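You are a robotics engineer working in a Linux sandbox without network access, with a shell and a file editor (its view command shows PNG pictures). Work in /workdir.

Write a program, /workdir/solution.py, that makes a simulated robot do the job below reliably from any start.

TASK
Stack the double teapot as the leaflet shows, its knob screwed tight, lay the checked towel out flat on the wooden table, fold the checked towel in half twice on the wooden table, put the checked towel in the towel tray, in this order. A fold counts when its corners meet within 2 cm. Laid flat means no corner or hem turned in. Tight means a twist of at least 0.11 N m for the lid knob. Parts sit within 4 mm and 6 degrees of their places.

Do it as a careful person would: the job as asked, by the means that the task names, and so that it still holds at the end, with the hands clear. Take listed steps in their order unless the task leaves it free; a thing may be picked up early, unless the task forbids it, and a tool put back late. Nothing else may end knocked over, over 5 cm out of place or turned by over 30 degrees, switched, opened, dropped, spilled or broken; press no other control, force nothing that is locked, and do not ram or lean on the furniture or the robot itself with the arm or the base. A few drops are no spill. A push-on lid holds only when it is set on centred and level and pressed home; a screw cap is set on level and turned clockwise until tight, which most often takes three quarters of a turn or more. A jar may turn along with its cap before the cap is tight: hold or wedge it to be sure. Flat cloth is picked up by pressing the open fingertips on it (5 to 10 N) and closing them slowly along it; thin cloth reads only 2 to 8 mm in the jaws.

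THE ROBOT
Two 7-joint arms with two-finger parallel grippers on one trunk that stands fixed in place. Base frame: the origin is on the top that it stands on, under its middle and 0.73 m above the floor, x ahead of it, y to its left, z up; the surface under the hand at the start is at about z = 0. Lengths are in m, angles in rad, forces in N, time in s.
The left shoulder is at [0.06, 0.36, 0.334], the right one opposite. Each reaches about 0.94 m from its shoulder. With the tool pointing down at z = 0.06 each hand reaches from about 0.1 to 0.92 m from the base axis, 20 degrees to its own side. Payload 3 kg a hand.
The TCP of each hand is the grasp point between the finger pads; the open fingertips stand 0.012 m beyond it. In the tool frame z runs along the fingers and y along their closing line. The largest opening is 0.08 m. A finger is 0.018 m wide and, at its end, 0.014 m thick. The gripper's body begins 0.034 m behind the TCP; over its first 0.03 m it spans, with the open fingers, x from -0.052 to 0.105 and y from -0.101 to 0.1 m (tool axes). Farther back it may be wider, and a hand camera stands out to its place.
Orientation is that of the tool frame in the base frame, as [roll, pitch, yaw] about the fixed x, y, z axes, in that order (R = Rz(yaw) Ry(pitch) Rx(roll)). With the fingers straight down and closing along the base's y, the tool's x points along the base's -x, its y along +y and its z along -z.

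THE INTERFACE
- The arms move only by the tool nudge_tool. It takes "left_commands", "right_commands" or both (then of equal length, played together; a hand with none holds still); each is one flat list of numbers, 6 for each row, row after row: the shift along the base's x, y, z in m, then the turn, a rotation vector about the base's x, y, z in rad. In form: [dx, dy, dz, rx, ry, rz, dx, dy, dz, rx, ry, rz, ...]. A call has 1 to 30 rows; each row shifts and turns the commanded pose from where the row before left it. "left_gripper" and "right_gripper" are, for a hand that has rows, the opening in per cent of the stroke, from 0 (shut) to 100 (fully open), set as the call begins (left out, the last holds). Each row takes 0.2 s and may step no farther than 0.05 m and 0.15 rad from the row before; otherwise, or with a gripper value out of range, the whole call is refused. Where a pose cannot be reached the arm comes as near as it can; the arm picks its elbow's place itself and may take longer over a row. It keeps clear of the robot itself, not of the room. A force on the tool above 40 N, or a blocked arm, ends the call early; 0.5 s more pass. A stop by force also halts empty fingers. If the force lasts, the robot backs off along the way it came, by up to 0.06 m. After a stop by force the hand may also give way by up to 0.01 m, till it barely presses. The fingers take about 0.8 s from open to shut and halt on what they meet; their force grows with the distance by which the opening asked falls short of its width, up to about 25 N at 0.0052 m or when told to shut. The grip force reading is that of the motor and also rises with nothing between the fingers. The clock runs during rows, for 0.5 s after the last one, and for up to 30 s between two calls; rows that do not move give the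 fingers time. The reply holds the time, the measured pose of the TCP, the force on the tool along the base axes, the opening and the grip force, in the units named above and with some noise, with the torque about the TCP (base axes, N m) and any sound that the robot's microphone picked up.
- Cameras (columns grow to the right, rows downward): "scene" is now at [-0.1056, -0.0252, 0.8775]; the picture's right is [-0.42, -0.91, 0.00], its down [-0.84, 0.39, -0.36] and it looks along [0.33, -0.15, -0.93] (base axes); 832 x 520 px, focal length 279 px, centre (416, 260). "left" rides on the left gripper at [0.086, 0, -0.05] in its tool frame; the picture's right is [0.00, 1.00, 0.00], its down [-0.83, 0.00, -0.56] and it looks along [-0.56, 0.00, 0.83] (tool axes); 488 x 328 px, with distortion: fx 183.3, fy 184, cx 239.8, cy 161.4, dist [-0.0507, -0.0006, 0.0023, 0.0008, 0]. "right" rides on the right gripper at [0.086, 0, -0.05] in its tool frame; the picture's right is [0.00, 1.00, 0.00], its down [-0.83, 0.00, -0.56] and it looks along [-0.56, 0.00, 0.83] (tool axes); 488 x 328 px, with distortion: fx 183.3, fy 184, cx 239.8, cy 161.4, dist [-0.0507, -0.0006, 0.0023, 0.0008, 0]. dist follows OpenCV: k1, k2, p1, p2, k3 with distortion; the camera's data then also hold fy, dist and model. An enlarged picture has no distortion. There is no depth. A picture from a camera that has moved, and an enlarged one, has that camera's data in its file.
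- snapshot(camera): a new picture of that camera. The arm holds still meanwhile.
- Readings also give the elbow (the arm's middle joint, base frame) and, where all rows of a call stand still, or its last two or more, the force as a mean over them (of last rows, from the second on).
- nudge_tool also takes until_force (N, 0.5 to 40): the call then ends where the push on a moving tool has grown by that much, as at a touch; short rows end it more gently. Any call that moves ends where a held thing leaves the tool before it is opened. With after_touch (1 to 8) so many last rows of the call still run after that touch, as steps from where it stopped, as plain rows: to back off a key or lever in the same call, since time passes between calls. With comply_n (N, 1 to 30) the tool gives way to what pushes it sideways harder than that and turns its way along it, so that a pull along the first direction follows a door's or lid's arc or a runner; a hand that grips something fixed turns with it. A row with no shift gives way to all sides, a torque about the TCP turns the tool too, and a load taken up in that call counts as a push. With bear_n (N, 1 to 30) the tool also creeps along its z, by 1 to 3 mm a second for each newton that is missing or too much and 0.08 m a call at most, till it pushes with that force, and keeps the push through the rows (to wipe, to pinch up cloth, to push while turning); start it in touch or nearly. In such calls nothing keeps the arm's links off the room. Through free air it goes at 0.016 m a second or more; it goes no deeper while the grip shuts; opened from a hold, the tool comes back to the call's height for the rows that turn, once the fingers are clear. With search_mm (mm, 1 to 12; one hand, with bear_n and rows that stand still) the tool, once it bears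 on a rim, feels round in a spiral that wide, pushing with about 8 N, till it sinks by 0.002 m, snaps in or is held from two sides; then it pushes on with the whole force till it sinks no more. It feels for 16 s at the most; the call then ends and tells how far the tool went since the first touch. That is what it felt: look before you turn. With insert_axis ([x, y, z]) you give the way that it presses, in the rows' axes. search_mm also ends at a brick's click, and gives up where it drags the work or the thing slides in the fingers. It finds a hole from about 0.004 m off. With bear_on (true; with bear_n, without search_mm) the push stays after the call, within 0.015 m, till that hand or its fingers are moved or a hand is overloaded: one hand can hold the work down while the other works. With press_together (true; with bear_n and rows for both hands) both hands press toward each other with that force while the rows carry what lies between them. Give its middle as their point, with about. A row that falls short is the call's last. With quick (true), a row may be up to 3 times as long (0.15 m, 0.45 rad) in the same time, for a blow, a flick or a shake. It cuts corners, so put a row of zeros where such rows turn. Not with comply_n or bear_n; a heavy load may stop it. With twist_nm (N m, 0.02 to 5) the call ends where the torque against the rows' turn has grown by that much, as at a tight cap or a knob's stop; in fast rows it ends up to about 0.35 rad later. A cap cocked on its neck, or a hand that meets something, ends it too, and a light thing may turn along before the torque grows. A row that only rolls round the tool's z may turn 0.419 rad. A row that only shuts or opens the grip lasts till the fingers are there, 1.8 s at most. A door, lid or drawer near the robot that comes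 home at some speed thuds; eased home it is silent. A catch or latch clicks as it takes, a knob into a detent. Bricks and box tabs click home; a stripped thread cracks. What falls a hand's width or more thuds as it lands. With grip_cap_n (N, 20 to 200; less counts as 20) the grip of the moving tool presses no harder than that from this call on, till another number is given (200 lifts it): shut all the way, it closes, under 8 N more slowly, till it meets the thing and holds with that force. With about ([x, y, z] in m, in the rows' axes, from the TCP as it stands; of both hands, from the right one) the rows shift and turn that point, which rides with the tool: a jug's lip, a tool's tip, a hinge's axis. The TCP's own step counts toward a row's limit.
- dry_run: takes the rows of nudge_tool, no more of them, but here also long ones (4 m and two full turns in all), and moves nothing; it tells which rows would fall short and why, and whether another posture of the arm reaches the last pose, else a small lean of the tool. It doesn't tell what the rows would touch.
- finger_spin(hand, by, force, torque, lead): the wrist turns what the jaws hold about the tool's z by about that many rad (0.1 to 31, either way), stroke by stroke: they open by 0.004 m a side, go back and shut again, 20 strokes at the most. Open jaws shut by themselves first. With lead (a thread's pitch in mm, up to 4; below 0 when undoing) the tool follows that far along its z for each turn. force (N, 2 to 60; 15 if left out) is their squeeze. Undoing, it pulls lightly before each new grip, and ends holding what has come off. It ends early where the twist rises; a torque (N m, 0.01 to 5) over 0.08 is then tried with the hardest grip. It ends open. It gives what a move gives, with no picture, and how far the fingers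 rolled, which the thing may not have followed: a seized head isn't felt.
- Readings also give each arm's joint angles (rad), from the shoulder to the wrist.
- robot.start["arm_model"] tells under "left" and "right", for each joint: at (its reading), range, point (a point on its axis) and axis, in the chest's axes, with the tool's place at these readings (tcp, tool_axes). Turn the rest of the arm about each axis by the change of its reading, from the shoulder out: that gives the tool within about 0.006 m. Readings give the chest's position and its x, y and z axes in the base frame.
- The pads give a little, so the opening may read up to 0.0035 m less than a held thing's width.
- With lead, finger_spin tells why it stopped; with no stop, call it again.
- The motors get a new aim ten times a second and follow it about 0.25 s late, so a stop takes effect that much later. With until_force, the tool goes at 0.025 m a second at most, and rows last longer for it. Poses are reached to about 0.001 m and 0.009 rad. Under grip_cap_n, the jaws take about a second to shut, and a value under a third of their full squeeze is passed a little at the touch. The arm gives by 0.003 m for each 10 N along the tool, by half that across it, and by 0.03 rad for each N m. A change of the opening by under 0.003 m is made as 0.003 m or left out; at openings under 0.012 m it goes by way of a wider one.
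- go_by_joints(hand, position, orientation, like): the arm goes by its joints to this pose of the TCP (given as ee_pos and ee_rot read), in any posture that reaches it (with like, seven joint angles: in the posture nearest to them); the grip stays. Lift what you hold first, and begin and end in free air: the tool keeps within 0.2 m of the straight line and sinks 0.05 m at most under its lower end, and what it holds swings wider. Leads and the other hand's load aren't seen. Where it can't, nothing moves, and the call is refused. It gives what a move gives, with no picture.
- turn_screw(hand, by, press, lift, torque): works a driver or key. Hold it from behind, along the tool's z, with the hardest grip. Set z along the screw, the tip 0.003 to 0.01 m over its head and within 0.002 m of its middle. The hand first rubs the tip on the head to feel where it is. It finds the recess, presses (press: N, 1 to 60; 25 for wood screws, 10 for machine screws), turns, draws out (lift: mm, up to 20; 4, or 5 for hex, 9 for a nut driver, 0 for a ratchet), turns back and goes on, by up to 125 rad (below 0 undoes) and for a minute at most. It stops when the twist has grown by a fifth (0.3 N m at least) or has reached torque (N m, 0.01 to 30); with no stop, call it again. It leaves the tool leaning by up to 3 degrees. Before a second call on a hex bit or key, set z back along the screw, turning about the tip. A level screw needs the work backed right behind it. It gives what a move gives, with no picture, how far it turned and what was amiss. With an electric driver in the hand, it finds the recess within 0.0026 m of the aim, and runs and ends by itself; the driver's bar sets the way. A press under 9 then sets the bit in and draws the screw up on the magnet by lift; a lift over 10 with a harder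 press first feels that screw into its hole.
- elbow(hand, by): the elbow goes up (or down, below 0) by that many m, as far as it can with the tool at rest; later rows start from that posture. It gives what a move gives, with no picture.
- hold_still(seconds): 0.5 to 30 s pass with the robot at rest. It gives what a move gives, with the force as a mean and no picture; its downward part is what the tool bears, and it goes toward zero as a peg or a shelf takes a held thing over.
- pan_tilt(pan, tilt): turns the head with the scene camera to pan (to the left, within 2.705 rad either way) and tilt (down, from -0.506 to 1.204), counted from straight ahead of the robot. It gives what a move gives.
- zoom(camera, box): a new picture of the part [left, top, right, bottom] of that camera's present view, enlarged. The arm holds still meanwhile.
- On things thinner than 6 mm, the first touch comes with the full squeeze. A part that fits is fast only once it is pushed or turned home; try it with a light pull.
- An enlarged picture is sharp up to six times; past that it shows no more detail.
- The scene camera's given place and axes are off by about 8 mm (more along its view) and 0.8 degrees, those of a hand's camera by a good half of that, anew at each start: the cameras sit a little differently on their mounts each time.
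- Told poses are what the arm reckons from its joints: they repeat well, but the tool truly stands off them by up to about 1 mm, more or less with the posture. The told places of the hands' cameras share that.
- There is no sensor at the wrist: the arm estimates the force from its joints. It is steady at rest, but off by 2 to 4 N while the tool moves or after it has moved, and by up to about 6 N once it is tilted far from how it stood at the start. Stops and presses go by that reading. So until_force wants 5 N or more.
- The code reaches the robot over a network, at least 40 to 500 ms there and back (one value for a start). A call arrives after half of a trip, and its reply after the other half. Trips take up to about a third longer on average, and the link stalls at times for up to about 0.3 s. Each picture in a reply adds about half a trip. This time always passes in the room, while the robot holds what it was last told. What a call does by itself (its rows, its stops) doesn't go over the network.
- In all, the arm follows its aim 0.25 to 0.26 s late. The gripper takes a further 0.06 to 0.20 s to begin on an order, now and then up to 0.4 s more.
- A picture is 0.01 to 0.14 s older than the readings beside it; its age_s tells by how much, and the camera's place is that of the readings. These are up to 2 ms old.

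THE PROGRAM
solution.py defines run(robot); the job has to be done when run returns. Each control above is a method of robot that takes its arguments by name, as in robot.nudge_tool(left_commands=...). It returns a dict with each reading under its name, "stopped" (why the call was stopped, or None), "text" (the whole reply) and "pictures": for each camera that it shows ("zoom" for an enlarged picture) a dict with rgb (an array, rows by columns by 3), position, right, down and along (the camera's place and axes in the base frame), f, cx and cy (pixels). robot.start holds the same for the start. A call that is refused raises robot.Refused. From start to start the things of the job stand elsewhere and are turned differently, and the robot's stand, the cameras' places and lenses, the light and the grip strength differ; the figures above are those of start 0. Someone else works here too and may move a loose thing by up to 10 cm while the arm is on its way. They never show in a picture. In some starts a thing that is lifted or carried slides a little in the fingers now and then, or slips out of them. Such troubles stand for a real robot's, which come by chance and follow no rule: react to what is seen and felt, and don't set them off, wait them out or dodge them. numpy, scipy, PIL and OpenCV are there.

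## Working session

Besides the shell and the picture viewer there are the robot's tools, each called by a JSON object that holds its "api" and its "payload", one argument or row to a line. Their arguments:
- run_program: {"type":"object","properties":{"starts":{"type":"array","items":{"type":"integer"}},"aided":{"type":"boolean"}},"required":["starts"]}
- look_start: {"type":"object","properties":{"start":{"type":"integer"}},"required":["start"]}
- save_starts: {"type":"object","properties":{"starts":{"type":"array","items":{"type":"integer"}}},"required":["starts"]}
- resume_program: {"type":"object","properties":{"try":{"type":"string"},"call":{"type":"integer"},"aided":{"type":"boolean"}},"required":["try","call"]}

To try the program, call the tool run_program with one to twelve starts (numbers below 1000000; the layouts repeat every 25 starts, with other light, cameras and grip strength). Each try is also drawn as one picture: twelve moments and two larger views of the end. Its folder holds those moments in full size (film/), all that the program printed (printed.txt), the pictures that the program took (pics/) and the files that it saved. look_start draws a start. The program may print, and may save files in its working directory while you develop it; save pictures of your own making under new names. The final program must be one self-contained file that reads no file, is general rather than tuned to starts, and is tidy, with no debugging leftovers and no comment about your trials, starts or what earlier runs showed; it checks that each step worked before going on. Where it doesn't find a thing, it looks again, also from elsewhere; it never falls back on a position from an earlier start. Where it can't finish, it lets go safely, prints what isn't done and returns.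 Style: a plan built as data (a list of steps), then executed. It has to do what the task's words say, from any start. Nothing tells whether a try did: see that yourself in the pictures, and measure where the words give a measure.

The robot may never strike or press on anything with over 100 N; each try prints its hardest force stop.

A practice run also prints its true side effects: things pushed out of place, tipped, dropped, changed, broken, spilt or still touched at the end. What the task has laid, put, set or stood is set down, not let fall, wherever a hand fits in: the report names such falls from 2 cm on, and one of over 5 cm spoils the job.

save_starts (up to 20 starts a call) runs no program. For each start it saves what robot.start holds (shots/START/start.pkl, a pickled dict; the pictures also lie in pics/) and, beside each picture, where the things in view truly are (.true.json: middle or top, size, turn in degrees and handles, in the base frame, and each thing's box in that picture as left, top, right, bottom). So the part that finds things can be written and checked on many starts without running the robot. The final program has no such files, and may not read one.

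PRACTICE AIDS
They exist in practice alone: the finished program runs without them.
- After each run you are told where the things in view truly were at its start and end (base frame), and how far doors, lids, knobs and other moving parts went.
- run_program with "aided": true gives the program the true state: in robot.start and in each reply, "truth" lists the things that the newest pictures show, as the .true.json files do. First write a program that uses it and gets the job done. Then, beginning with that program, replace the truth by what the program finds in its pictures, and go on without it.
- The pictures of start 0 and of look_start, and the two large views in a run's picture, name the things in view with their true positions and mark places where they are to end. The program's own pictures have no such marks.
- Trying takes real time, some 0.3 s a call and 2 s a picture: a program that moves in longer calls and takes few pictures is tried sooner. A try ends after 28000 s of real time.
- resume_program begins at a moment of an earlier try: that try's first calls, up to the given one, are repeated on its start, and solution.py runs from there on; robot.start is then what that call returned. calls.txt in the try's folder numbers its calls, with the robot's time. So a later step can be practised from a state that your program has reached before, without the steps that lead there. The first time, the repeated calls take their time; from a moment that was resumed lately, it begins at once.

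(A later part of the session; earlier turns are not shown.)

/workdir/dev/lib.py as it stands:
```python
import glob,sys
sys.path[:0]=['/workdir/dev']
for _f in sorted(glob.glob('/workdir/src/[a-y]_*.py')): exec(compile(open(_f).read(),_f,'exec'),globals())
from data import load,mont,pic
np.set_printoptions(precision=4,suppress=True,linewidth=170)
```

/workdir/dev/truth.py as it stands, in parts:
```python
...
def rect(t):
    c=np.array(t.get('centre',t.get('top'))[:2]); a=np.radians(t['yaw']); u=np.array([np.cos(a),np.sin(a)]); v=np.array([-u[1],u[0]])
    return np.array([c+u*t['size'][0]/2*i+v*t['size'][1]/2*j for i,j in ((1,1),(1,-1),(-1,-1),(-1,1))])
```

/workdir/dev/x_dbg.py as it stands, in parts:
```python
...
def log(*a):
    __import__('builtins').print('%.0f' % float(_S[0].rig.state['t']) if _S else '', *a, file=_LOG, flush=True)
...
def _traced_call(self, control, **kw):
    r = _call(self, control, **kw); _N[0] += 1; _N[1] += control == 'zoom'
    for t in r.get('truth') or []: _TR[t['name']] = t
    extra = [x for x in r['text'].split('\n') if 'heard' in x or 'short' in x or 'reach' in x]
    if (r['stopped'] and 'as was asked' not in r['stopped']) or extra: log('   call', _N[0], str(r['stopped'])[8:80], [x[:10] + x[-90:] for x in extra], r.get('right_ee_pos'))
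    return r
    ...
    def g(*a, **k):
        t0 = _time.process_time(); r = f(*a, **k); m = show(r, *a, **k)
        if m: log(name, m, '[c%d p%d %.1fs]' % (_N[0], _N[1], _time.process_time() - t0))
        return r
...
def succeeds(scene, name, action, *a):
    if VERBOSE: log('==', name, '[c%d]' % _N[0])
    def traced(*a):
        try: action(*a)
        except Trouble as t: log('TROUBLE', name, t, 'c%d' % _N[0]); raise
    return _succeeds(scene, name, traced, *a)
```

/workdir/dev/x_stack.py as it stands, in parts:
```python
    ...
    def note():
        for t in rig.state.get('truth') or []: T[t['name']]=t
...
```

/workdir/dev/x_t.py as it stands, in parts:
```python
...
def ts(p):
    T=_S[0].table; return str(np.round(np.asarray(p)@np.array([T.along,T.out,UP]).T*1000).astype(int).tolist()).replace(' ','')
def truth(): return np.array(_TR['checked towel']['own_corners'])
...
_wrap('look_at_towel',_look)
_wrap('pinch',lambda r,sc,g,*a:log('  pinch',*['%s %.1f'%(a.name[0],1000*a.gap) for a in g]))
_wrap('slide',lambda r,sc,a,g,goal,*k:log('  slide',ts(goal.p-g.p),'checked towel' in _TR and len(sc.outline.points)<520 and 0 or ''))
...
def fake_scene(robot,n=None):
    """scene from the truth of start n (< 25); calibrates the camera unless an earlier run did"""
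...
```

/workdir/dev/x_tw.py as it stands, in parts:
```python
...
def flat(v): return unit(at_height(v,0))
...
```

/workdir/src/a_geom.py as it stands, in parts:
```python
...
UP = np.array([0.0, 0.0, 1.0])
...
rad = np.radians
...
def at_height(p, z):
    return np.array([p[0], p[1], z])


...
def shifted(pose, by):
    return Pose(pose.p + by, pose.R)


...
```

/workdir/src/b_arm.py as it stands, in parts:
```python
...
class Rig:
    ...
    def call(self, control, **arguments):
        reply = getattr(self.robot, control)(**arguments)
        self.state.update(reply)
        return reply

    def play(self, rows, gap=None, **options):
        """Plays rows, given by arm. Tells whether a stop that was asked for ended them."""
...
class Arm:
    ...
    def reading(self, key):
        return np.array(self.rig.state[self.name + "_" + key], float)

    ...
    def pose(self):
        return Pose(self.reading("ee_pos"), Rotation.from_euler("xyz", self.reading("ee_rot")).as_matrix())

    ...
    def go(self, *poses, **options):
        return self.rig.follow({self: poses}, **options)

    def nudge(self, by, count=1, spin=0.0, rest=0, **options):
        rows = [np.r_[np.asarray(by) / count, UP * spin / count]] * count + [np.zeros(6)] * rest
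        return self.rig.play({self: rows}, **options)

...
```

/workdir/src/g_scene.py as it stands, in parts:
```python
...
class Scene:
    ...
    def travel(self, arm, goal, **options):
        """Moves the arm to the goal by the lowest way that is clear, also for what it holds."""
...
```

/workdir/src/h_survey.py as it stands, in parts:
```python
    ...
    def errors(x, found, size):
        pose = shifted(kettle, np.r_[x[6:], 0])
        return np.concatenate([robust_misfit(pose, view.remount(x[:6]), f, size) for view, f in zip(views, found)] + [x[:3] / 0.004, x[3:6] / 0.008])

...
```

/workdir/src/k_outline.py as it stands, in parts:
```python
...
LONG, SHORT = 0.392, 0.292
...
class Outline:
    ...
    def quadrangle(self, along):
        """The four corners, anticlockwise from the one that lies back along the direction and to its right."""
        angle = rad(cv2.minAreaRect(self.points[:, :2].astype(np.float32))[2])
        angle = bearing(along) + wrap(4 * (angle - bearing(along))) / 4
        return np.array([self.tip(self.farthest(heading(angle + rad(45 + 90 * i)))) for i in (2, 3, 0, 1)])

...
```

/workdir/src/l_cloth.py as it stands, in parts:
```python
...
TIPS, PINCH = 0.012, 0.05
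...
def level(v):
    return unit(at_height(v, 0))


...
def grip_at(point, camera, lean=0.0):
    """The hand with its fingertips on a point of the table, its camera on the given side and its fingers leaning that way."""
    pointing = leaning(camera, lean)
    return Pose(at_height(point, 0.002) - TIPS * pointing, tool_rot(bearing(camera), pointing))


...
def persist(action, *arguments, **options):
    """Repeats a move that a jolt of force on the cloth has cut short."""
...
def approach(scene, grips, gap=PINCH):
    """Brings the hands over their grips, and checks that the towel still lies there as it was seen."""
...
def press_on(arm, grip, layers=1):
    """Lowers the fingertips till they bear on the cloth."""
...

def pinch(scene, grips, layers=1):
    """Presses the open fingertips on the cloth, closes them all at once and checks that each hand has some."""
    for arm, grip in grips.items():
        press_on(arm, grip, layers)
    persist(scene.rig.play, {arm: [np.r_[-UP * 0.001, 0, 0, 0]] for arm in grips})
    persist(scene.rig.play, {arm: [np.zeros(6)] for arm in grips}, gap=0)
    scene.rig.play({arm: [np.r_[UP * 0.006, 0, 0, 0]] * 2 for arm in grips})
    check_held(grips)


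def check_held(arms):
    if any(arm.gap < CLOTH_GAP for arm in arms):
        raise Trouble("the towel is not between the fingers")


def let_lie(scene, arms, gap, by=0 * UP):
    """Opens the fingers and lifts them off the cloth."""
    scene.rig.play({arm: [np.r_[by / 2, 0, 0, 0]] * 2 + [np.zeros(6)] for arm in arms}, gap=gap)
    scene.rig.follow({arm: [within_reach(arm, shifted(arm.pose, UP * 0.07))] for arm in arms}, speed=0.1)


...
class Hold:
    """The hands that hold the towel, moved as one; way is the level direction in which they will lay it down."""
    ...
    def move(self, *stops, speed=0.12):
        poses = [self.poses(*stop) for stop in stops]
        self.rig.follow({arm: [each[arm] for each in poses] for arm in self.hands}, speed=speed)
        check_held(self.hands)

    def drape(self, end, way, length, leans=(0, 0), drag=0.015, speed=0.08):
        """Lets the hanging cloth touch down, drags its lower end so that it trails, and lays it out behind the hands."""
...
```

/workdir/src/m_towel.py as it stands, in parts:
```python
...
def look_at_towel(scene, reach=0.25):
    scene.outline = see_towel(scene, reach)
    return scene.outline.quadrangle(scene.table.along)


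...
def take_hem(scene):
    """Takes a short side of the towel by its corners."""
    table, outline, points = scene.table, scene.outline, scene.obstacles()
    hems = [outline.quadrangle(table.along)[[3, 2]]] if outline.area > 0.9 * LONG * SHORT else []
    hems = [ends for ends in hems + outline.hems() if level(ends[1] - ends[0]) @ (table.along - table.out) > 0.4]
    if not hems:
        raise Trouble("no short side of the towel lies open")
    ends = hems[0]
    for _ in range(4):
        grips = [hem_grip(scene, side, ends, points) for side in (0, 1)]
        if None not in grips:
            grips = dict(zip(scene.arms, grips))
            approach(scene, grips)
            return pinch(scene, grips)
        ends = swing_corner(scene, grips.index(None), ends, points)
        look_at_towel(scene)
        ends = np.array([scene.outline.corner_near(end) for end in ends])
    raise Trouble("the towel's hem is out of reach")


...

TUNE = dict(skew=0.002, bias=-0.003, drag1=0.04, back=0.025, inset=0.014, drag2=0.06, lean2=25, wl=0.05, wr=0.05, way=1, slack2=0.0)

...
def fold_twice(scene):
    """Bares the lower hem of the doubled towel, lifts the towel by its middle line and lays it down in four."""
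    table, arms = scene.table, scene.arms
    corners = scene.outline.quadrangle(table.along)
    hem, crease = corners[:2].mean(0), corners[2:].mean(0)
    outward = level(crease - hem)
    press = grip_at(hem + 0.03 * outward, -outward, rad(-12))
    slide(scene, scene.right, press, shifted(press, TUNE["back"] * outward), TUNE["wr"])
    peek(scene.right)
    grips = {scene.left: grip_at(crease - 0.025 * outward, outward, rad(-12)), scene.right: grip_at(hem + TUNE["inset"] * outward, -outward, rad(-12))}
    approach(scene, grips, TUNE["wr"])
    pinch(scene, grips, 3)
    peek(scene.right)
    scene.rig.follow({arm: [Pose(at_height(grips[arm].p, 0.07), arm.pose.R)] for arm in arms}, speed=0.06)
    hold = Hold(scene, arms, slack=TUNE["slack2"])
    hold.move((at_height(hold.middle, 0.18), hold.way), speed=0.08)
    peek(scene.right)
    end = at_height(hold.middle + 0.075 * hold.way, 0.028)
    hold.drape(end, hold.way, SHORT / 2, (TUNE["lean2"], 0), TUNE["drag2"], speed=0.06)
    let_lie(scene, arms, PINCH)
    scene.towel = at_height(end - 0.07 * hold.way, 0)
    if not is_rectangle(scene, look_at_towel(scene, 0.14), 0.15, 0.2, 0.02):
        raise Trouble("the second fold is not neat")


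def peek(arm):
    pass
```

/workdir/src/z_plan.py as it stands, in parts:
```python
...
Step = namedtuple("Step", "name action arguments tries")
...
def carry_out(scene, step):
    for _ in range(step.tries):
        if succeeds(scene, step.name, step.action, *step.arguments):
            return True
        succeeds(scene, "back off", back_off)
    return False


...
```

{"api": "run_program", "payload": {
  "starts": [0,17,22],
  "aided": true
}}

```text
start 0: the program ran to its end; ended at 178 s after 105 calls; force stops 1, the hardest at 40 N; side effects: none; picture: runs/045_start0/film.png
truly, at the start (base frame, m): enamel kettle middle [0.559, -0.315, 0.06], turned 45.0 degrees; enamel teapot middle [0.643, -0.446, 0.05], turned 45.0 degrees; tea strainer middle [0.757, -0.478, 0.028], turned 127.0 degrees; teapot lid middle [0.852, -0.378, 0.02], turned 0.0 degrees; knob collar middle [0.612, -0.112, 0.004], turned 166.0 degrees; lid knob middle [0.751, -0.333, 0.02], turned -158.0 degrees; checked towel middle [0.356, -0.076, 0.01], its own corners [[0.54, -0.034, 0.001], [0.321, 0.109, 0.019], [0.355, -0.083, 0.014], [0.387, -0.279, 0.002]], 59% lying open; wooden table top [0.265, -0.251, 0.0], turned 135.0 degrees; towel tray top [0.182, 0.142, 0.004], turned 123.0 degrees; teapot leaflet middle [0.471, -0.629, 0.133], turned 139.0 degrees; drying board middle [0.622, -0.339, 0.005], turned 135.0 degrees
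truly, at the end (base frame, m): enamel kettle middle [0.559, -0.315, 0.06], turned 45.0 degrees; enamel teapot middle [0.643, -0.446, 0.05], turned 45.0 degrees; tea strainer middle [0.757, -0.478, 0.028], turned 127.0 degrees; teapot lid middle [0.852, -0.378, 0.02], turned 0.0 degrees; knob collar middle [0.612, -0.112, 0.004], turned 166.0 degrees; lid knob middle [0.751, -0.333, 0.02], turned -158.0 degrees; checked towel middle [0.382, -0.103, 0.003], its own corners [[0.38, 0.131, 0.001], [0.161, -0.125, 0.001], [0.369, -0.329, 0.001], [0.598, -0.065, 0.001]], 88% lying open; wooden table top [0.265, -0.251, 0.0], turned 135.0 degrees; towel tray top [0.182, 0.142, 0.004], turned 123.0 degrees; towel tray middle [0.182, 0.142, 0.015], turned 123.0 degrees; drying board middle [0.622, -0.339, 0.005], turned 135.0 degrees; teapot leaflet middle [0.471, -0.629, 0.133], turned 139.0 degrees

start 17: the program ran to its end; ended at 192 s after 107 calls; force stops 3, the hardest at 40 N; side effects: none; picture: runs/045_start17/film.png
truly, at the start (base frame, m): enamel kettle middle [0.559, -0.315, 0.06], turned 45.0 degrees; enamel teapot middle [0.643, -0.446, 0.05], turned 45.0 degrees; tea strainer middle [0.81, -0.436, 0.028], turned 46.0 degrees; teapot lid middle [0.711, -0.206, 0.03], turned -113.0 degrees; knob collar middle [0.843, -0.371, 0.004], turned -67.0 degrees; lid knob middle [0.615, -0.077, 0.01], turned 43.0 degrees; checked towel middle [0.365, -0.117, 0.01], its own corners [[0.553, -0.107, 0.001], [0.354, 0.083, 0.001], [0.363, -0.124, 0.013], [0.361, -0.322, 0.002]], 59% lying open; wooden table top [0.265, -0.251, 0.0], turned 135.0 degrees; towel tray top [0.168, 0.143, 0.004], turned 126.0 degrees; teapot leaflet middle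 [0.456, -0.652, 0.133], turned 125.0 degrees; drying board middle [0.622, -0.339, 0.005], turned 135.0 degrees
truly, at the end (base frame, m): enamel kettle middle [0.559, -0.315, 0.06], turned 45.0 degrees; enamel teapot middle [0.643, -0.446, 0.05], turned 45.0 degrees; tea strainer middle [0.81, -0.436, 0.028], turned 46.0 degrees; teapot lid middle [0.711, -0.206, 0.03], turned -113.0 degrees; knob collar middle [0.843, -0.371, 0.004], turned -67.0 degrees; lid knob middle [0.615, -0.077, 0.01], turned 43.0 degrees; checked towel middle [0.37, -0.108, 0.004], its own corners [[0.39, 0.127, 0.001], [0.149, -0.124, 0.001], [0.356, -0.329, 0.001], [0.585, -0.094, 0.002]], 86% lying open; wooden table top [0.265, -0.251, 0.0], turned 135.0 degrees; towel tray top [0.168, 0.143, 0.004], turned 126.0 degrees; towel tray middle [0.168, 0.143, 0.015], turned 126.0 degrees; drying board middle [0.622, -0.339, 0.005], turned 135.0 degrees; teapot leaflet middle [0.456, -0.652, 0.133], turned 125.0 degrees

start 22: the program ran to its end; ended at 173 s after 106 calls; force stops 2, the hardest at 40 N; side effects: none; picture: runs/045_start22/film.png
truly, at the start (base frame, m): enamel kettle middle [0.57, -0.386, 0.06], turned 46.0 degrees; enamel teapot middle [0.658, -0.515, 0.05], turned 46.0 degrees; tea strainer middle [0.864, -0.374, 0.028], turned 30.0 degrees; teapot lid middle [0.727, -0.338, 0.03], turned 136.0 degrees; knob collar middle [0.816, -0.602, 0.004], turned 1.0 degrees; lid knob middle [0.605, -0.183, 0.01], turned 104.0 degrees; checked towel middle [0.352, -0.211, 0.01], its own corners [[0.537, -0.18, 0.001], [0.318, -0.013, 0.001], [0.351, -0.219, 0.013], [0.37, -0.415, 0.002]], 60% lying open; wooden table top [0.265, -0.322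, 0.0], turned 135.0 degrees; towel tray top [0.175, 0.12, 0.004], turned 137.0 degrees; teapot leaflet middle [0.481, -0.71, 0.133], turned 143.0 degrees
truly, at the end (base frame, m): enamel kettle middle [0.57, -0.386, 0.06], turned 46.0 degrees; enamel teapot middle [0.658, -0.515, 0.05], turned 46.0 degrees; tea strainer middle [0.864, -0.374, 0.028], turned 30.0 degrees; teapot lid middle [0.727, -0.338, 0.03], turned 136.0 degrees; knob collar middle [0.816, -0.602, 0.004], turned 1.0 degrees; lid knob middle [0.605, -0.183, 0.01], turned 104.0 degrees; checked towel middle [0.37, -0.176, 0.003], its own corners [[0.383, 0.061, 0.001], [0.147, -0.193, 0.001], [0.347, -0.404, 0.001], [0.586, -0.151, 0.001]], 89% lying open; wooden table top [0.265, -0.322, 0.0], turned 135.0 degrees; towel tray top [0.175, 0.12, 0.004], turned 137.0 degrees; towel tray middle [0.175, 0.12, 0.015], turned 137.0 degrees; drying board middle [0.635, -0.409, 0.005], turned 136.0 degrees; teapot leaflet middle [0.481, -0.71, 0.133], turned 143.0 degrees
```

```bash
cd /workdir && ./lg 045 130 | grep -v "call "
```

```text
-- 045_start0
28   pinch l 2.8 r 3.0
53   see 0.1127 [292 384 296 388] mis 13 c22 open 0.98 top 0.013 z [1 1]
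68 tilt 0 deep 1 L F1 tq0.09 tilt0.1 z14.1 [-18  18] | R F3 tq-0.00 tilt-0.1 z14.0 [-12  20]
80 tilt -1.5 deep 1 L F4 tq-0.06 tilt-1.2 z14.7 [1 5] | R F4 tq0.24 tilt-1.4 z14.5 [ 1 14]
90 tilt 1.5 deep 1 L F0 tq-0.03 tilt1.1 z14.8 [-11   0] | R F4 tq0.18 tilt1.4 z14.7 [-17   0]
102 tilt -0.7 deep 1 L F3 tq-0.16 tilt-0.4 z14.1 [0 9] | R F3 tq-0.06 tilt-0.5 z13.8 [ 0 12]
118 tilt 0.7 deep 1 L F2 tq0.07 tilt0.5 z14.1 [ 1 -1] | R F3 tq-0.01 tilt0.4 z14.0 [-4 -1]
129 tilt 0 deep 2.5 L F3 tq-0.21 tilt0.0 z14.1 [0 0] | R F5 tq0.19 tilt0.0 z13.6 [0 0]
140 tilt -0.7 deep 2.5 L F3 tq-0.20 tilt-0.6 z14.0 [0 0] | R F8 tq-0.09 tilt-0.2 z13.7 [ 0 -1]
158 tilt 0.7 deep 2.5 L F3 tq0.21 tilt0.5 z14.1 [-4  0] | R F6 tq0.11 tilt0.2 z13.7 [1 0]
171 tilt 0 deep 0 L F2 tq0.19 tilt0.3 z14.5 [0 0] | R F1 tq-0.04 tilt0.2 z13.9 [ 0 -1]
-- 045_start17
28   pinch l 2.6 r 1.2
53   see 0.1134 [292 396 296 388] mis 16 c24 open 0.99 top 0.011 z [1 2]
70 tilt 0 deep 1 L F2 tq-0.01 tilt0.0 z14.4 [-14  18] | R F2 tq-0.19 tilt0.2 z14.1 [-18  19]
86 tilt -1.5 deep 1 L F3 tq-0.09 tilt-1.3 z14.8 [0 3] | R F3 tq0.20 tilt-1.0 z14.6 [ 1 15]
98 tilt 1.5 deep 1 L F4 tq0.19 tilt1.0 z14.6 [-6  0] | R F3 tq0.04 tilt1.4 z14.7 [-14  -1]
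111 tilt -0.7 deep 1 L F2 tq-0.19 tilt-0.4 z14.4 [2 8] | R F3 tq-0.51 tilt-0.4 z14.2 [-10  17]
123 tilt 0.7 deep 1 L F3 tq-0.06 tilt0.5 z14.6 [ 0 -6] | R F4 tq0.04 tilt0.3 z14.1 [ 0 19]
136 tilt 0 deep 2.5 L F7 tq-0.21 tilt-0.1 z14.3 [0 3] | R F8 tq-0.12 tilt0.0 z14.0 [1 7]
148 tilt -0.7 deep 2.5 L F6 tq-0.20 tilt-0.3 z14.4 [0 0] | R F9 tq-0.07 tilt-0.4 z14.4 [0 4]
165 tilt 0.7 deep 2.5 L F6 tq0.13 tilt0.5 z14.3 [ 0 -2] | R F6 tq0.37 tilt0.2 z14.1 [0 7]
185 tilt 0 deep 0 L F2 tq0.07 tilt0.2 z14.5 [ 0 -1] | R F2 tq-0.10 tilt-0.0 z14.6 [0 4]
-- 045_start22
24   pinch l 2.4 r 2.4
49   see 0.1143 [292 388 300 392] mis 13 c22 open 1.0 top 0.01 z [1 1]
64 tilt 0 deep 1 L F3 tq0.40 tilt0.3 z14.4 [-17  16] | R F1 tq0.33 tilt-0.2 z14.6 [-13  18]
80 tilt -1.5 deep 1 L F3 tq-0.07 tilt-1.0 z14.9 [1 4] | R F4 tq-0.20 tilt-1.5 z15.0 [ 0 14]
91 tilt 1.5 deep 1 L F2 tq0.13 tilt1.0 z14.7 [-7  1] | R F4 tq0.08 tilt1.2 z15.3 [-16  -1]
102 tilt -0.7 deep 1 L F2 tq-0.12 tilt-0.6 z14.6 [ 0 11] | R F2 tq-0.25 tilt-0.4 z14.6 [ 0 18]
114 tilt 0.7 deep 1 L F2 tq-0.11 tilt0.7 z14.6 [ 0 -2] | R F4 tq0.15 tilt0.5 z14.8 [0 2]
126 tilt 0 deep 2.5 L F6 tq0.09 tilt0.1 z14.1 [0 0] | R F9 tq0.11 tilt-0.1 z14.2 [0 6]
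138 tilt -0.7 deep 2.5 L F6 tq0.16 tilt-0.3 z14.2 [0 0] | R F37 tq-1.21 tilt-0.3 z14.2 [0 1]
153 tilt 0.7 deep 2.5 L F5 tq0.25 tilt0.5 z14.3 [0 0] | R F4 tq0.42 tilt0.2 z14.5 [0 1]
166 tilt 0 deep 0 L F-0 tq-0.04 tilt0.5 z14.8 [0 0] | R F2 tq-0.02 tilt0.2 z14.8 [0 0]
```

```bash
cd /workdir
cat > dev/x_e.py <<'E'
def tiny(sc): sc.rig.call('zoom',camera='scene',box=[200,60,640,335]); return truth()
def run(robot):
    sc=fake_scene(robot,17); T=sc.table; a=sc.right; sg=1
    for k,(lean,deep,inset,gap) in enumerate([(0,0.5,16,0.05),(0,2,16,0.05),(0,4,16,0.05),(0,6,16,0.05),(-12,0.5,16,0.05),(-12,2,16,0.05),(-12,4,16,0.05),(0,0.5,30,0.05),(0,4,30,0.05),(0,0.5,16,0),(0,2,16,0),(0,4,16,0)]):
        C=tiny(sc); g=grip_at(C.mean(0)+T.out*(inset/1000+0.005),-T.out,rad(lean))
        if k==0: sc.travel(a,shifted(g,UP*0.05),gap=PINCH)
        a.go(shifted(g,UP*0.015),gap=gap); press_on(a,g,2)
        persist(a.nudge,-UP*deep/1000,1,rest=3); F=a.reading('wrist_force')[2]; z=a.pose.p[2]-g.p[2]
        persist(a.nudge,T.along*0.025*sg,4); a.nudge(UP*0.03,2); D=1000*(tiny(sc)-C)@T.along*sg
        log(lean,deep,inset,gap,'F%.0f dz%.1f'%(F,1000*z),'pulled low/top',(D[[0,1]] if sg>0 else D[[3,2]]).round(),'pushed',(D[[3,2]] if sg>0 else D[[0,1]]).round()); sg=-sg
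E
./mx
```

```text
(no output)
```

{"api": "resume_program", "payload": {
  "try": "044_start17",
  "call": 52,
  "aided": true
}}

```text
start 17: the program crashed; ended at 142 s after 21 calls; force stops 4, the hardest at 40 N; side effects: check towel is still touched; picture: runs/046_start17/film.png
truly, at the start (base frame, m): enamel kettle middle [0.559, -0.315, 0.06], turned 45.0 degrees; enamel teapot middle [0.643, -0.446, 0.05], turned 45.0 degrees; tea strainer middle [0.81, -0.436, 0.028], turned 46.0 degrees; teapot lid middle [0.711, -0.206, 0.03], turned -113.0 degrees; knob collar middle [0.843, -0.371, 0.004], turned -67.0 degrees; lid knob middle [0.615, -0.077, 0.01], turned 43.0 degrees; checked towel middle [0.365, -0.117, 0.01], its own corners [[0.553, -0.107, 0.001], [0.354, 0.083, 0.001], [0.363, -0.124, 0.013], [0.361, -0.322, 0.002]], 59% lying open; wooden table top [0.265, -0.251, 0.0], turned 135.0 degrees; towel tray top [0.168, 0.143, 0.004], turned 126.0 degrees; teapot leaflet middle [0.456, -0.652, 0.133], turned 125.0 degrees; drying board middle [0.622, -0.339, 0.005], turned 135.0 degrees
truly, at the end (base frame, m): enamel kettle middle [0.559, -0.315, 0.06], turned 45.0 degrees; enamel teapot middle [0.643, -0.446, 0.05], turned 45.0 degrees; tea strainer middle [0.81, -0.436, 0.028], turned 46.0 degrees; teapot lid middle [0.711, -0.206, 0.03], turned -113.0 degrees; knob collar middle [0.843, -0.371, 0.004], turned -67.0 degrees; lid knob middle [0.615, -0.077, 0.01], turned 43.0 degrees; checked towel middle [0.426, -0.05, 0.002], its own corners [[0.247, -0.005, 0.004], [0.258, -0.014, 0.006], [0.461, -0.222, 0.001], [0.456, -0.209, 0.002]], 52% lying open; wooden table top [0.265, -0.251, 0.0], turned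 135.0 degrees; towel tray top [0.168, 0.143, 0.004], turned 126.0 degrees; towel tray middle [0.168, 0.143, 0.015], turned 126.0 degrees; drying board middle [0.622, -0.339, 0.005], turned 135.0 degrees
Traceback (most recent call last):
  File "solution.py", line 1836, in run
    persist(a.nudge,-UP*deep/1000,1,rest=3); F=a.reading('wrist_force')[2]; z=a.pose.p[2]-g.p[2]
    ~~~~~~~^^^^^^^^^^^^^^^^^^^^^^^^^^^^^^^^
  File "solution.py", line 1440, in persist
    return action(*arguments, **options)
  File "solution.py", line 235, in nudge
    return self.rig.play({self: rows}, **options)
           ~~~~~~~~~~~~~^^^^^^^^^^^^^^^^^^^^^^^^^
  File "solution.py", line 132, in play
    raise Trouble(stopped)
<run_path>.Trouble: stopped in row 4 (right hand): the force on the tool passed its limit at 40 N (the readings are from after the stop); the commanded pose is now the measured one
```

```bash
cd /workdir && ./lg 046 130
```

```text
-- 046_start17
125 0 0.5 16 0.05 F4 dz1.4 pulled low/top [25. 25.] pushed [23. 23.]
133 0 2 16 0.05 F7 dz1.2 pulled low/top [24. 24.] pushed [25. 24.]
138    call 19 in row 4 (right hand): the force on the tool passed its limit at 40 N (t [] [0.3707, -0.0968, 0.0152]
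140    call 20 in row 4 (right hand): the force on the tool passed its limit at 40 N (t [] [0.3708, -0.0968, 0.0158]
142    call 21 in row 4 (right hand): the force on the tool passed its limit at 40 N (t [] [0.3716, -0.0965, 0.0161]
```

```bash
cd /workdir
python - <<'E'
p='/workdir/src/l_cloth.py'; s=open(p).read()
a=s.index('def pinch('); b=s.index('def check_held')
s=s[:a]+'''def levelling(arm):
    """The turn that brings both fingertips to one height."""
    return np.cross(arm.pose.R[:, 1], level(arm.pose.R[:, 1]))


def pinch(scene, grips, layers=1):
    """Presses the open fingertips evenly on the cloth, closes them all at once and checks that each hand has some."""
    def gather():
        for arm, grip in grips.items():
            press_on(arm, grip, layers)
        scene.rig.play({arm: [np.r_[-UP * 0.002, levelling(arm)]] for arm in grips})
        note(grips)
        scene.rig.play({arm: [np.zeros(6)] for arm in grips}, gap=0)

    persist(gather)
    scene.rig.play({arm: [np.r_[UP * 0.006, 0, 0, 0]] * 2 for arm in grips})
    check_held(grips)


'''+s[b:]
open(p,'w').write(s)
p='/workdir/src/m_towel.py'; s=open(p).read()
a=s.index('    press = grip_at(hem + 0.03'); b=s.index('    grips = {scene.left: grip_at(crease')
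s=s[:a]+s[b:]
s=s.replace('skew=0.002, bias=-0.003','skew=0.0, bias=-0.004').replace('inset=0.014','inset=0.018').replace('"""Bares the lower hem of the doubled towel, lifts the towel by','"""Lifts the doubled towel by')
s=s.replace('def peek(arm):\n    pass\n','def peek(arm):\n    pass\n\n\ndef note(grips):\n    pass\n')
open(p,'w').write(s)
p='/workdir/dev/x_t.py'; s=open(p).read()
s=s.replace("log('  pinch',*['%s %.1f'%(a.name[0],1000*a.gap) for a in g]))","log('  pinch',*['%s %.1f %s'%(a.name[0],1000*a.gap,a.noted) for a in g]))\ndef note(g):\n    for a in g: a.noted='(F%.0f t%.2f)'%(a.reading('wrist_force')[2],np.degrees(a.pose.R[2,1]))")
open(p,'w').write(s)
p='/workdir/dev/x_dbg.py'; s=open(p).read()
s=s.replace("    if (r['stopped'] and 'as was asked' not in r['stopped']) or extra:","    if r['stopped'] and 'limit at 40' in r['stopped']: log('   spike',r['stopped'][8:28],_N[0])\n    elif (r['stopped'] and 'as was asked' not in r['stopped']) or extra:")
open(p,'w').write(s)
E
cat > dev/x_e.py <<'E'
def run(robot):
    sc=fake_scene(robot)
    if not carry_out(sc,Step('lay',lay_flat,(),2)) and sc.outline.area<0.11: return
    if not succeeds(sc,'fold1',fold_once) and not 0.045<sc.outline.area<0.065: return
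    succeeds(sc,'fold2',fold_twice)
E
./mx
```

```text
(no output)
```

{"api": "run_program", "payload": {
  "starts": [0,17,19,22],
  "aided": true
}}

```text
start 0: the program ran to its end; ended at 142 s after 63 calls; force stops 1, the hardest at 40 N; side effects: none; picture: runs/047_start0/film.png
truly, at the start (base frame, m): enamel kettle middle [0.559, -0.315, 0.06], turned 45.0 degrees; enamel teapot middle [0.643, -0.446, 0.05], turned 45.0 degrees; tea strainer middle [0.757, -0.478, 0.028], turned 127.0 degrees; teapot lid middle [0.852, -0.378, 0.02], turned 0.0 degrees; knob collar middle [0.612, -0.112, 0.004], turned 166.0 degrees; lid knob middle [0.751, -0.333, 0.02], turned -158.0 degrees; checked towel middle [0.356, -0.076, 0.01], its own corners [[0.54, -0.034, 0.001], [0.321, 0.109, 0.019], [0.355, -0.083, 0.014], [0.387, -0.279, 0.002]], 59% lying open; wooden table top [0.265, -0.251, 0.0], turned 135.0 degrees; towel tray top [0.182, 0.142, 0.004], turned 123.0 degrees; teapot leaflet middle [0.471, -0.629, 0.133], turned 139.0 degrees; drying board middle [0.622, -0.339, 0.005], turned 135.0 degrees
truly, at the end (base frame, m): enamel kettle middle [0.559, -0.315, 0.06], turned 45.0 degrees; enamel teapot middle [0.643, -0.446, 0.05], turned 45.0 degrees; tea strainer middle [0.757, -0.478, 0.028], turned 127.0 degrees; teapot lid middle [0.852, -0.378, 0.02], turned 0.0 degrees; knob collar middle [0.612, -0.112, 0.004], turned 166.0 degrees; lid knob middle [0.751, -0.333, 0.02], turned -158.0 degrees; checked towel middle [0.433, -0.055, 0.005], its own corners [[0.295, -0.063, 0.002], [0.325, -0.109, 0.002], [0.34, -0.015, 0.001], [0.34, -0.048, 0.001]], 29% lying open; wooden table top [0.265, -0.251, 0.0], turned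 135.0 degrees; towel tray top [0.182, 0.142, 0.004], turned 123.0 degrees; towel tray middle [0.182, 0.142, 0.015], turned 123.0 degrees

start 17: the program ran to its end; ended at 78 s after 41 calls; force stops 6, the hardest at 40 N; side effects: none; picture: runs/047_start17/film.png
truly, at the start (base frame, m): enamel kettle middle [0.559, -0.315, 0.06], turned 45.0 degrees; enamel teapot middle [0.643, -0.446, 0.05], turned 45.0 degrees; tea strainer middle [0.81, -0.436, 0.028], turned 46.0 degrees; teapot lid middle [0.711, -0.206, 0.03], turned -113.0 degrees; knob collar middle [0.843, -0.371, 0.004], turned -67.0 degrees; lid knob middle [0.615, -0.077, 0.01], turned 43.0 degrees; checked towel middle [0.365, -0.117, 0.01], its own corners [[0.553, -0.107, 0.001], [0.354, 0.083, 0.001], [0.363, -0.124, 0.013], [0.361, -0.322, 0.002]], 59% lying open; wooden table top [0.265, -0.251, 0.0], turned 135.0 degrees; towel tray top [0.168, 0.143, 0.004], turned 126.0 degrees; teapot leaflet middle [0.456, -0.652, 0.133], turned 125.0 degrees; drying board middle [0.622, -0.339, 0.005], turned 135.0 degrees
truly, at the end (base frame, m): enamel kettle middle [0.559, -0.315, 0.06], turned 45.0 degrees; enamel teapot middle [0.643, -0.446, 0.05], turned 45.0 degrees; tea strainer middle [0.81, -0.436, 0.028], turned 46.0 degrees; teapot lid middle [0.711, -0.206, 0.03], turned -113.0 degrees; knob collar middle [0.843, -0.371, 0.004], turned -67.0 degrees; lid knob middle [0.615, -0.077, 0.01], turned 43.0 degrees; checked towel middle [0.367, -0.118, 0.009], its own corners [[0.563, -0.113, 0.001], [0.354, 0.083, 0.001], [0.363, -0.125, 0.012], [0.362, -0.324, 0.001]], 61% lying open; wooden table top [0.265, -0.251, 0.0], turned 135.0 degrees; towel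 tray top [0.168, 0.143, 0.004], turned 126.0 degrees; drying board middle [0.622, -0.339, 0.005], turned 135.0 degrees; teapot leaflet middle [0.456, -0.652, 0.133], turned 125.0 degrees; towel tray middle [0.168, 0.143, 0.015], turned 126.0 degrees

start 19: the program ran to its end; ended at 66 s after 36 calls; force stops 0; side effects: none; picture: runs/047_start19/film.png
truly, at the start (base frame, m): enamel kettle middle [0.598, -0.35, 0.06], turned 46.0 degrees; enamel teapot middle [0.751, -0.515, 0.047], turned -179.0 degrees; tea strainer middle [0.875, -0.355, 0.038], turned -76.0 degrees; teapot lid middle [0.755, -0.302, 0.03], turned 136.0 degrees; knob collar middle [0.527, -0.145, 0.004], turned 67.0 degrees; lid knob middle [0.586, -0.122, 0.01], turned 48.0 degrees; checked towel middle [0.331, -0.089, 0.01], its own corners [[0.519, -0.092, 0.001], [0.334, 0.111, 0.001], [0.328, -0.097, 0.013], [0.313, -0.294, 0.002]], 59% lying open; wooden table top [0.265, -0.251, 0.0], turned 135.0 degrees; towel tray top [0.151, 0.179, 0.004], turned 141.0 degrees; drying board middle [0.663, -0.372, 0.005], turned 136.0 degrees; teapot leaflet middle [0.48, -0.653, 0.133], turned 128.0 degrees
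truly, at the end (base frame, m): enamel kettle middle [0.598, -0.35, 0.06], turned 46.0 degrees; enamel teapot middle [0.751, -0.515, 0.047], turned -179.0 degrees; tea strainer middle [0.875, -0.355, 0.038], turned -76.0 degrees; teapot lid middle [0.755, -0.302, 0.03], turned 136.0 degrees; knob collar middle [0.527, -0.146, 0.004], turned 67.0 degrees; lid knob middle [0.586, -0.122, 0.01], turned 48.0 degrees; checked towel middle [0.333, -0.092, 0.009], its own corners [[0.529, -0.103, 0.001], [0.334, 0.111, 0.001], [0.328, -0.099, 0.013], [0.319, -0.299, 0.003]], 61% lying open; wooden table top [0.265, -0.251, 0.0], turned 135.0 degrees; towel tray top [0.151, 0.179, 0.004], turned 141.0 degrees; drying board middle [0.663, -0.372, 0.005], turned 136.0 degrees; teapot leaflet middle [0.48, -0.653, 0.133], turned 128.0 degrees

start 22: the program ran to its end; ended at 67 s after 42 calls; force stops 6, the hardest at 40 N; side effects: none; picture: runs/047_start22/film.png
truly, at the start (base frame, m): enamel kettle middle [0.57, -0.386, 0.06], turned 46.0 degrees; enamel teapot middle [0.658, -0.515, 0.05], turned 46.0 degrees; tea strainer middle [0.864, -0.374, 0.028], turned 30.0 degrees; teapot lid middle [0.727, -0.338, 0.03], turned 136.0 degrees; knob collar middle [0.816, -0.602, 0.004], turned 1.0 degrees; lid knob middle [0.605, -0.183, 0.01], turned 104.0 degrees; checked towel middle [0.352, -0.211, 0.01], its own corners [[0.537, -0.18, 0.001], [0.318, -0.013, 0.001], [0.351, -0.219, 0.013], [0.37, -0.415, 0.002]], 60% lying open; wooden table top [0.265, -0.322, 0.0], turned 135.0 degrees; towel tray top [0.175, 0.12, 0.004], turned 137.0 degrees; teapot leaflet middle [0.481, -0.71, 0.133], turned 143.0 degrees
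truly, at the end (base frame, m): enamel kettle middle [0.57, -0.386, 0.06], turned 46.0 degrees; enamel teapot middle [0.658, -0.515, 0.05], turned 46.0 degrees; tea strainer middle [0.864, -0.374, 0.028], turned 30.0 degrees; teapot lid middle [0.727, -0.338, 0.03], turned 136.0 degrees; knob collar middle [0.816, -0.602, 0.004], turned 1.0 degrees; lid knob middle [0.605, -0.183, 0.01], turned 104.0 degrees; checked towel middle [0.352, -0.211, 0.009], its own corners [[0.547, -0.184, 0.001], [0.318, -0.013, 0.001], [0.351, -0.219, 0.013], [0.364, -0.415, 0.002]], 61% lying open; wooden table top [0.265, -0.322, 0.0], turned 135.0 degrees; towel tray top [0.175, 0.12, 0.004], turned 137.0 degrees; drying board middle [0.635, -0.409, 0.005], turned 136.0 degrees; teapot leaflet middle [0.481, -0.71, 0.133], turned 143.0 degrees
```

```bash
cd /workdir && ./lg 047 150
```

```text
-- 047_start0
20    spike in row 1 (right hand 10
30   pinch l 2.8 (F3 t-0.09) r 2.8 (F2 t0.44)
54   see 0.1124 [292 384 298 389] mis 14 c24 open 0.99 top 0.011 z [1 1]
75   pinch l 2.8 (F5 t-0.21) r 2.8 (F7 t0.09)
95   see 0.0601 [278 213 301 201] mis 37 c42 F1 [-35,-1,-1] [-30,-27,12] hem [-22,-7,-6]
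95 TROUBLE fold1 the first fold is not neat c42
116   pinch l 2.6 (F4 t0.09) r 4.4 (F10 t0.20)
142   see 0.0322 [155 193 123 242] mis 16 c63 F2 95 [[-2,1,2],[51,-10,2],[-4,67,1],[19,43,1]]
142 TROUBLE fold2 the second fold is not neat c63
-- 047_start17
22    spike in row 1 (right hand 10
26    spike in row 1 (right hand 13
30    spike in row 1 (right hand 16
30 TROUBLE lay stopped in row 1 (right hand): the force on the tool passed its limit at 40 N (the readings are from after the stop); the commanded pos
57    spike in row 1 (right hand 30
62    spike in row 1 (right hand 33
67    spike in row 1 (right hand 37
67 TROUBLE lay stopped in row 1 (right hand): the force on the tool passed its limit at 40 N (the readings are from after the stop); the commanded pos
-- 047_start19
26 TROUBLE lay the towel is not between the fingers c12
61 TROUBLE lay the fingers met something above the towel c32
-- 047_start22
20    spike in row 1 (right hand 11
24    spike in row 1 (right hand 15
28    spike in row 1 (right hand 18
28 TROUBLE lay stopped in row 1 (right hand): the force on the tool passed its limit at 40 N (the readings are from after the stop); the commanded pos
55    spike in row 1 (right hand 32
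59    spike in row 1 (right hand 35
62    spike in row 1 (right hand 38
62 TROUBLE lay stopped in row 1 (right hand): the force on the tool passed its limit at 40 N (the readings are from after the stop); the commanded pos
```

```bash
cd /workdir && ls runs/047_start0/pics | grep png | tr '\n' ' '; cd dev && python rect.py 0.18 0.13 044:0:67 044:17:67 044:22:68 044:19:68; grep -n "" ../runs/047_start0/calls.txt | sed -n '30,38p' | cut -c1-300
```

```text
000_left.png 000_right.png 000_scene.png 003_zoom.png 008_zoom.png 031_zoom.png 035_zoom.png 055_zoom.png 059_zoom.png 069_zoom.png 072_zoom.png 082_zoom.png 30:30 67.9 s nudge_tool
31:31 68.7 s nudge_tool
32:32 74.3 s nudge_tool
33:33 75.3 s nudge_tool
34:34 78.1 s nudge_tool
35:35 79.5 s nudge_tool
36:36 84.4 s nudge_tool
37:37 85.8 s nudge_tool
38:38 87.6 s nudge_tool
```

View /workdir/pics/m0.png

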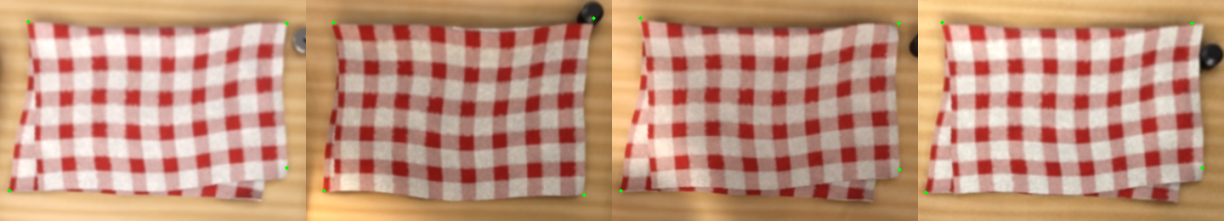

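```bash
cd /workdir
python - <<'E'
p='/workdir/src/l_cloth.py'; s=open(p).read()
a=s.index('def levelling('); b=s.index('def check_held')
s=s[:a]+'''def pinch(scene, grips, layers=1, depth=0.001):
    """Presses the open fingertips on the cloth, closes them all at once and checks that each hand has some."""
    for arm, grip in grips.items():
        press_on(arm, grip, layers)
    persist(scene.rig.play, {arm: [np.r_[-UP * depth, 0, 0, 0]] for arm in grips})
    note(grips)
    persist(scene.rig.play, {arm: [np.zeros(6)] for arm in grips}, gap=0)
    scene.rig.play({arm: [np.r_[UP * 0.006, 0, 0, 0]] * 2 for arm in grips})
    check_held(grips)


'''+s[b:]
open(p,'w').write(s)
p='/workdir/src/m_towel.py'; s=open(p).read()
s=s.replace('skew=0.0, bias=-0.004','skew=0.0, bias=0.001').replace('''    approach(scene, grips)
    pinch(scene, grips)
    hold = Hold(scene, arms)
    hold.move((at_height(hold.middle, 0.22)''','''    approach(scene, grips)
    pinch(scene, grips, 1, 0.0015)
    hold = Hold(scene, arms)
    hold.move((at_height(hold.middle, 0.22)''').replace('pinch(scene, grips, 3)','pinch(scene, grips, 3, 0.0015)')
open(p,'w').write(s)
E
cat >> dev/x_t.py <<'E'
def tiny(sc,at=None,r=0.2):
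    P=getattr(sc,'cam',None) or sc.rig.call('snapshot',camera='scene')['pictures']['scene']; sc.cam=P
    d=(sc.towel if at is None else at)-np.array(P['position']); z=d@P['along']; u=P['f']*(d@P['right'])/z+P['cx']; v=P['f']*(d@P['down'])/z+P['cy']; r=P['f']*r/z
    sc.rig.call('zoom',camera='scene',box=[int(x) for x in (max(u-1.6*r,0),max(v-r,0),u+1.6*r,v+r)]); return truth()
def one_hand_fold(sc,share=0.5,aside=0.0,w=0.05,drag=0.06,lean=25):
    T,a=sc.table,sc.right; Q=sc.outline.quadrangle(T.along); hem,crease=Q[:2].mean(0),Q[2:].mean(0); out=level(crease-hem); way=np.cross(out,UP)
    g=grip_at(hem+share*(crease-hem)+aside*way,-out); sc.travel(a,shifted(g,UP*0.03),gap=w); peek(a); pinch(sc,{a:g},2,0.0015); peek(a)
    hold=Hold(sc,[a],way); hold.move((at_height(hold.middle,0.18),way),speed=0.08); peek(a); log('  hang',ts(tiny(sc,a.pose.p-0.07*UP)-a.pose.p))
    end=at_height(hold.middle+0.075*way,0.028); hold.drape(end,way,SHORT/2,(lean,0),drag,speed=0.06); let_lie(sc,[a],w)
    sc.towel=at_height(end-0.07*way,0); look_at_towel(sc,0.14)
E
cat > dev/x_e.py <<'E'
def run(robot):
    sc=fake_scene(robot); i=[0,17,19,22,3,7].index(sc.n)
    if not carry_out(sc,Step('lay',lay_flat,(),2)) and sc.outline.area<0.11: return
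    if not succeeds(sc,'fold1',fold_once) and not 0.045<sc.outline.area<0.065: return
    succeeds(sc,'fold2',*[(fold_twice,),(one_hand_fold,)][i%2])
E
./mx
```

```text
(no output)
```

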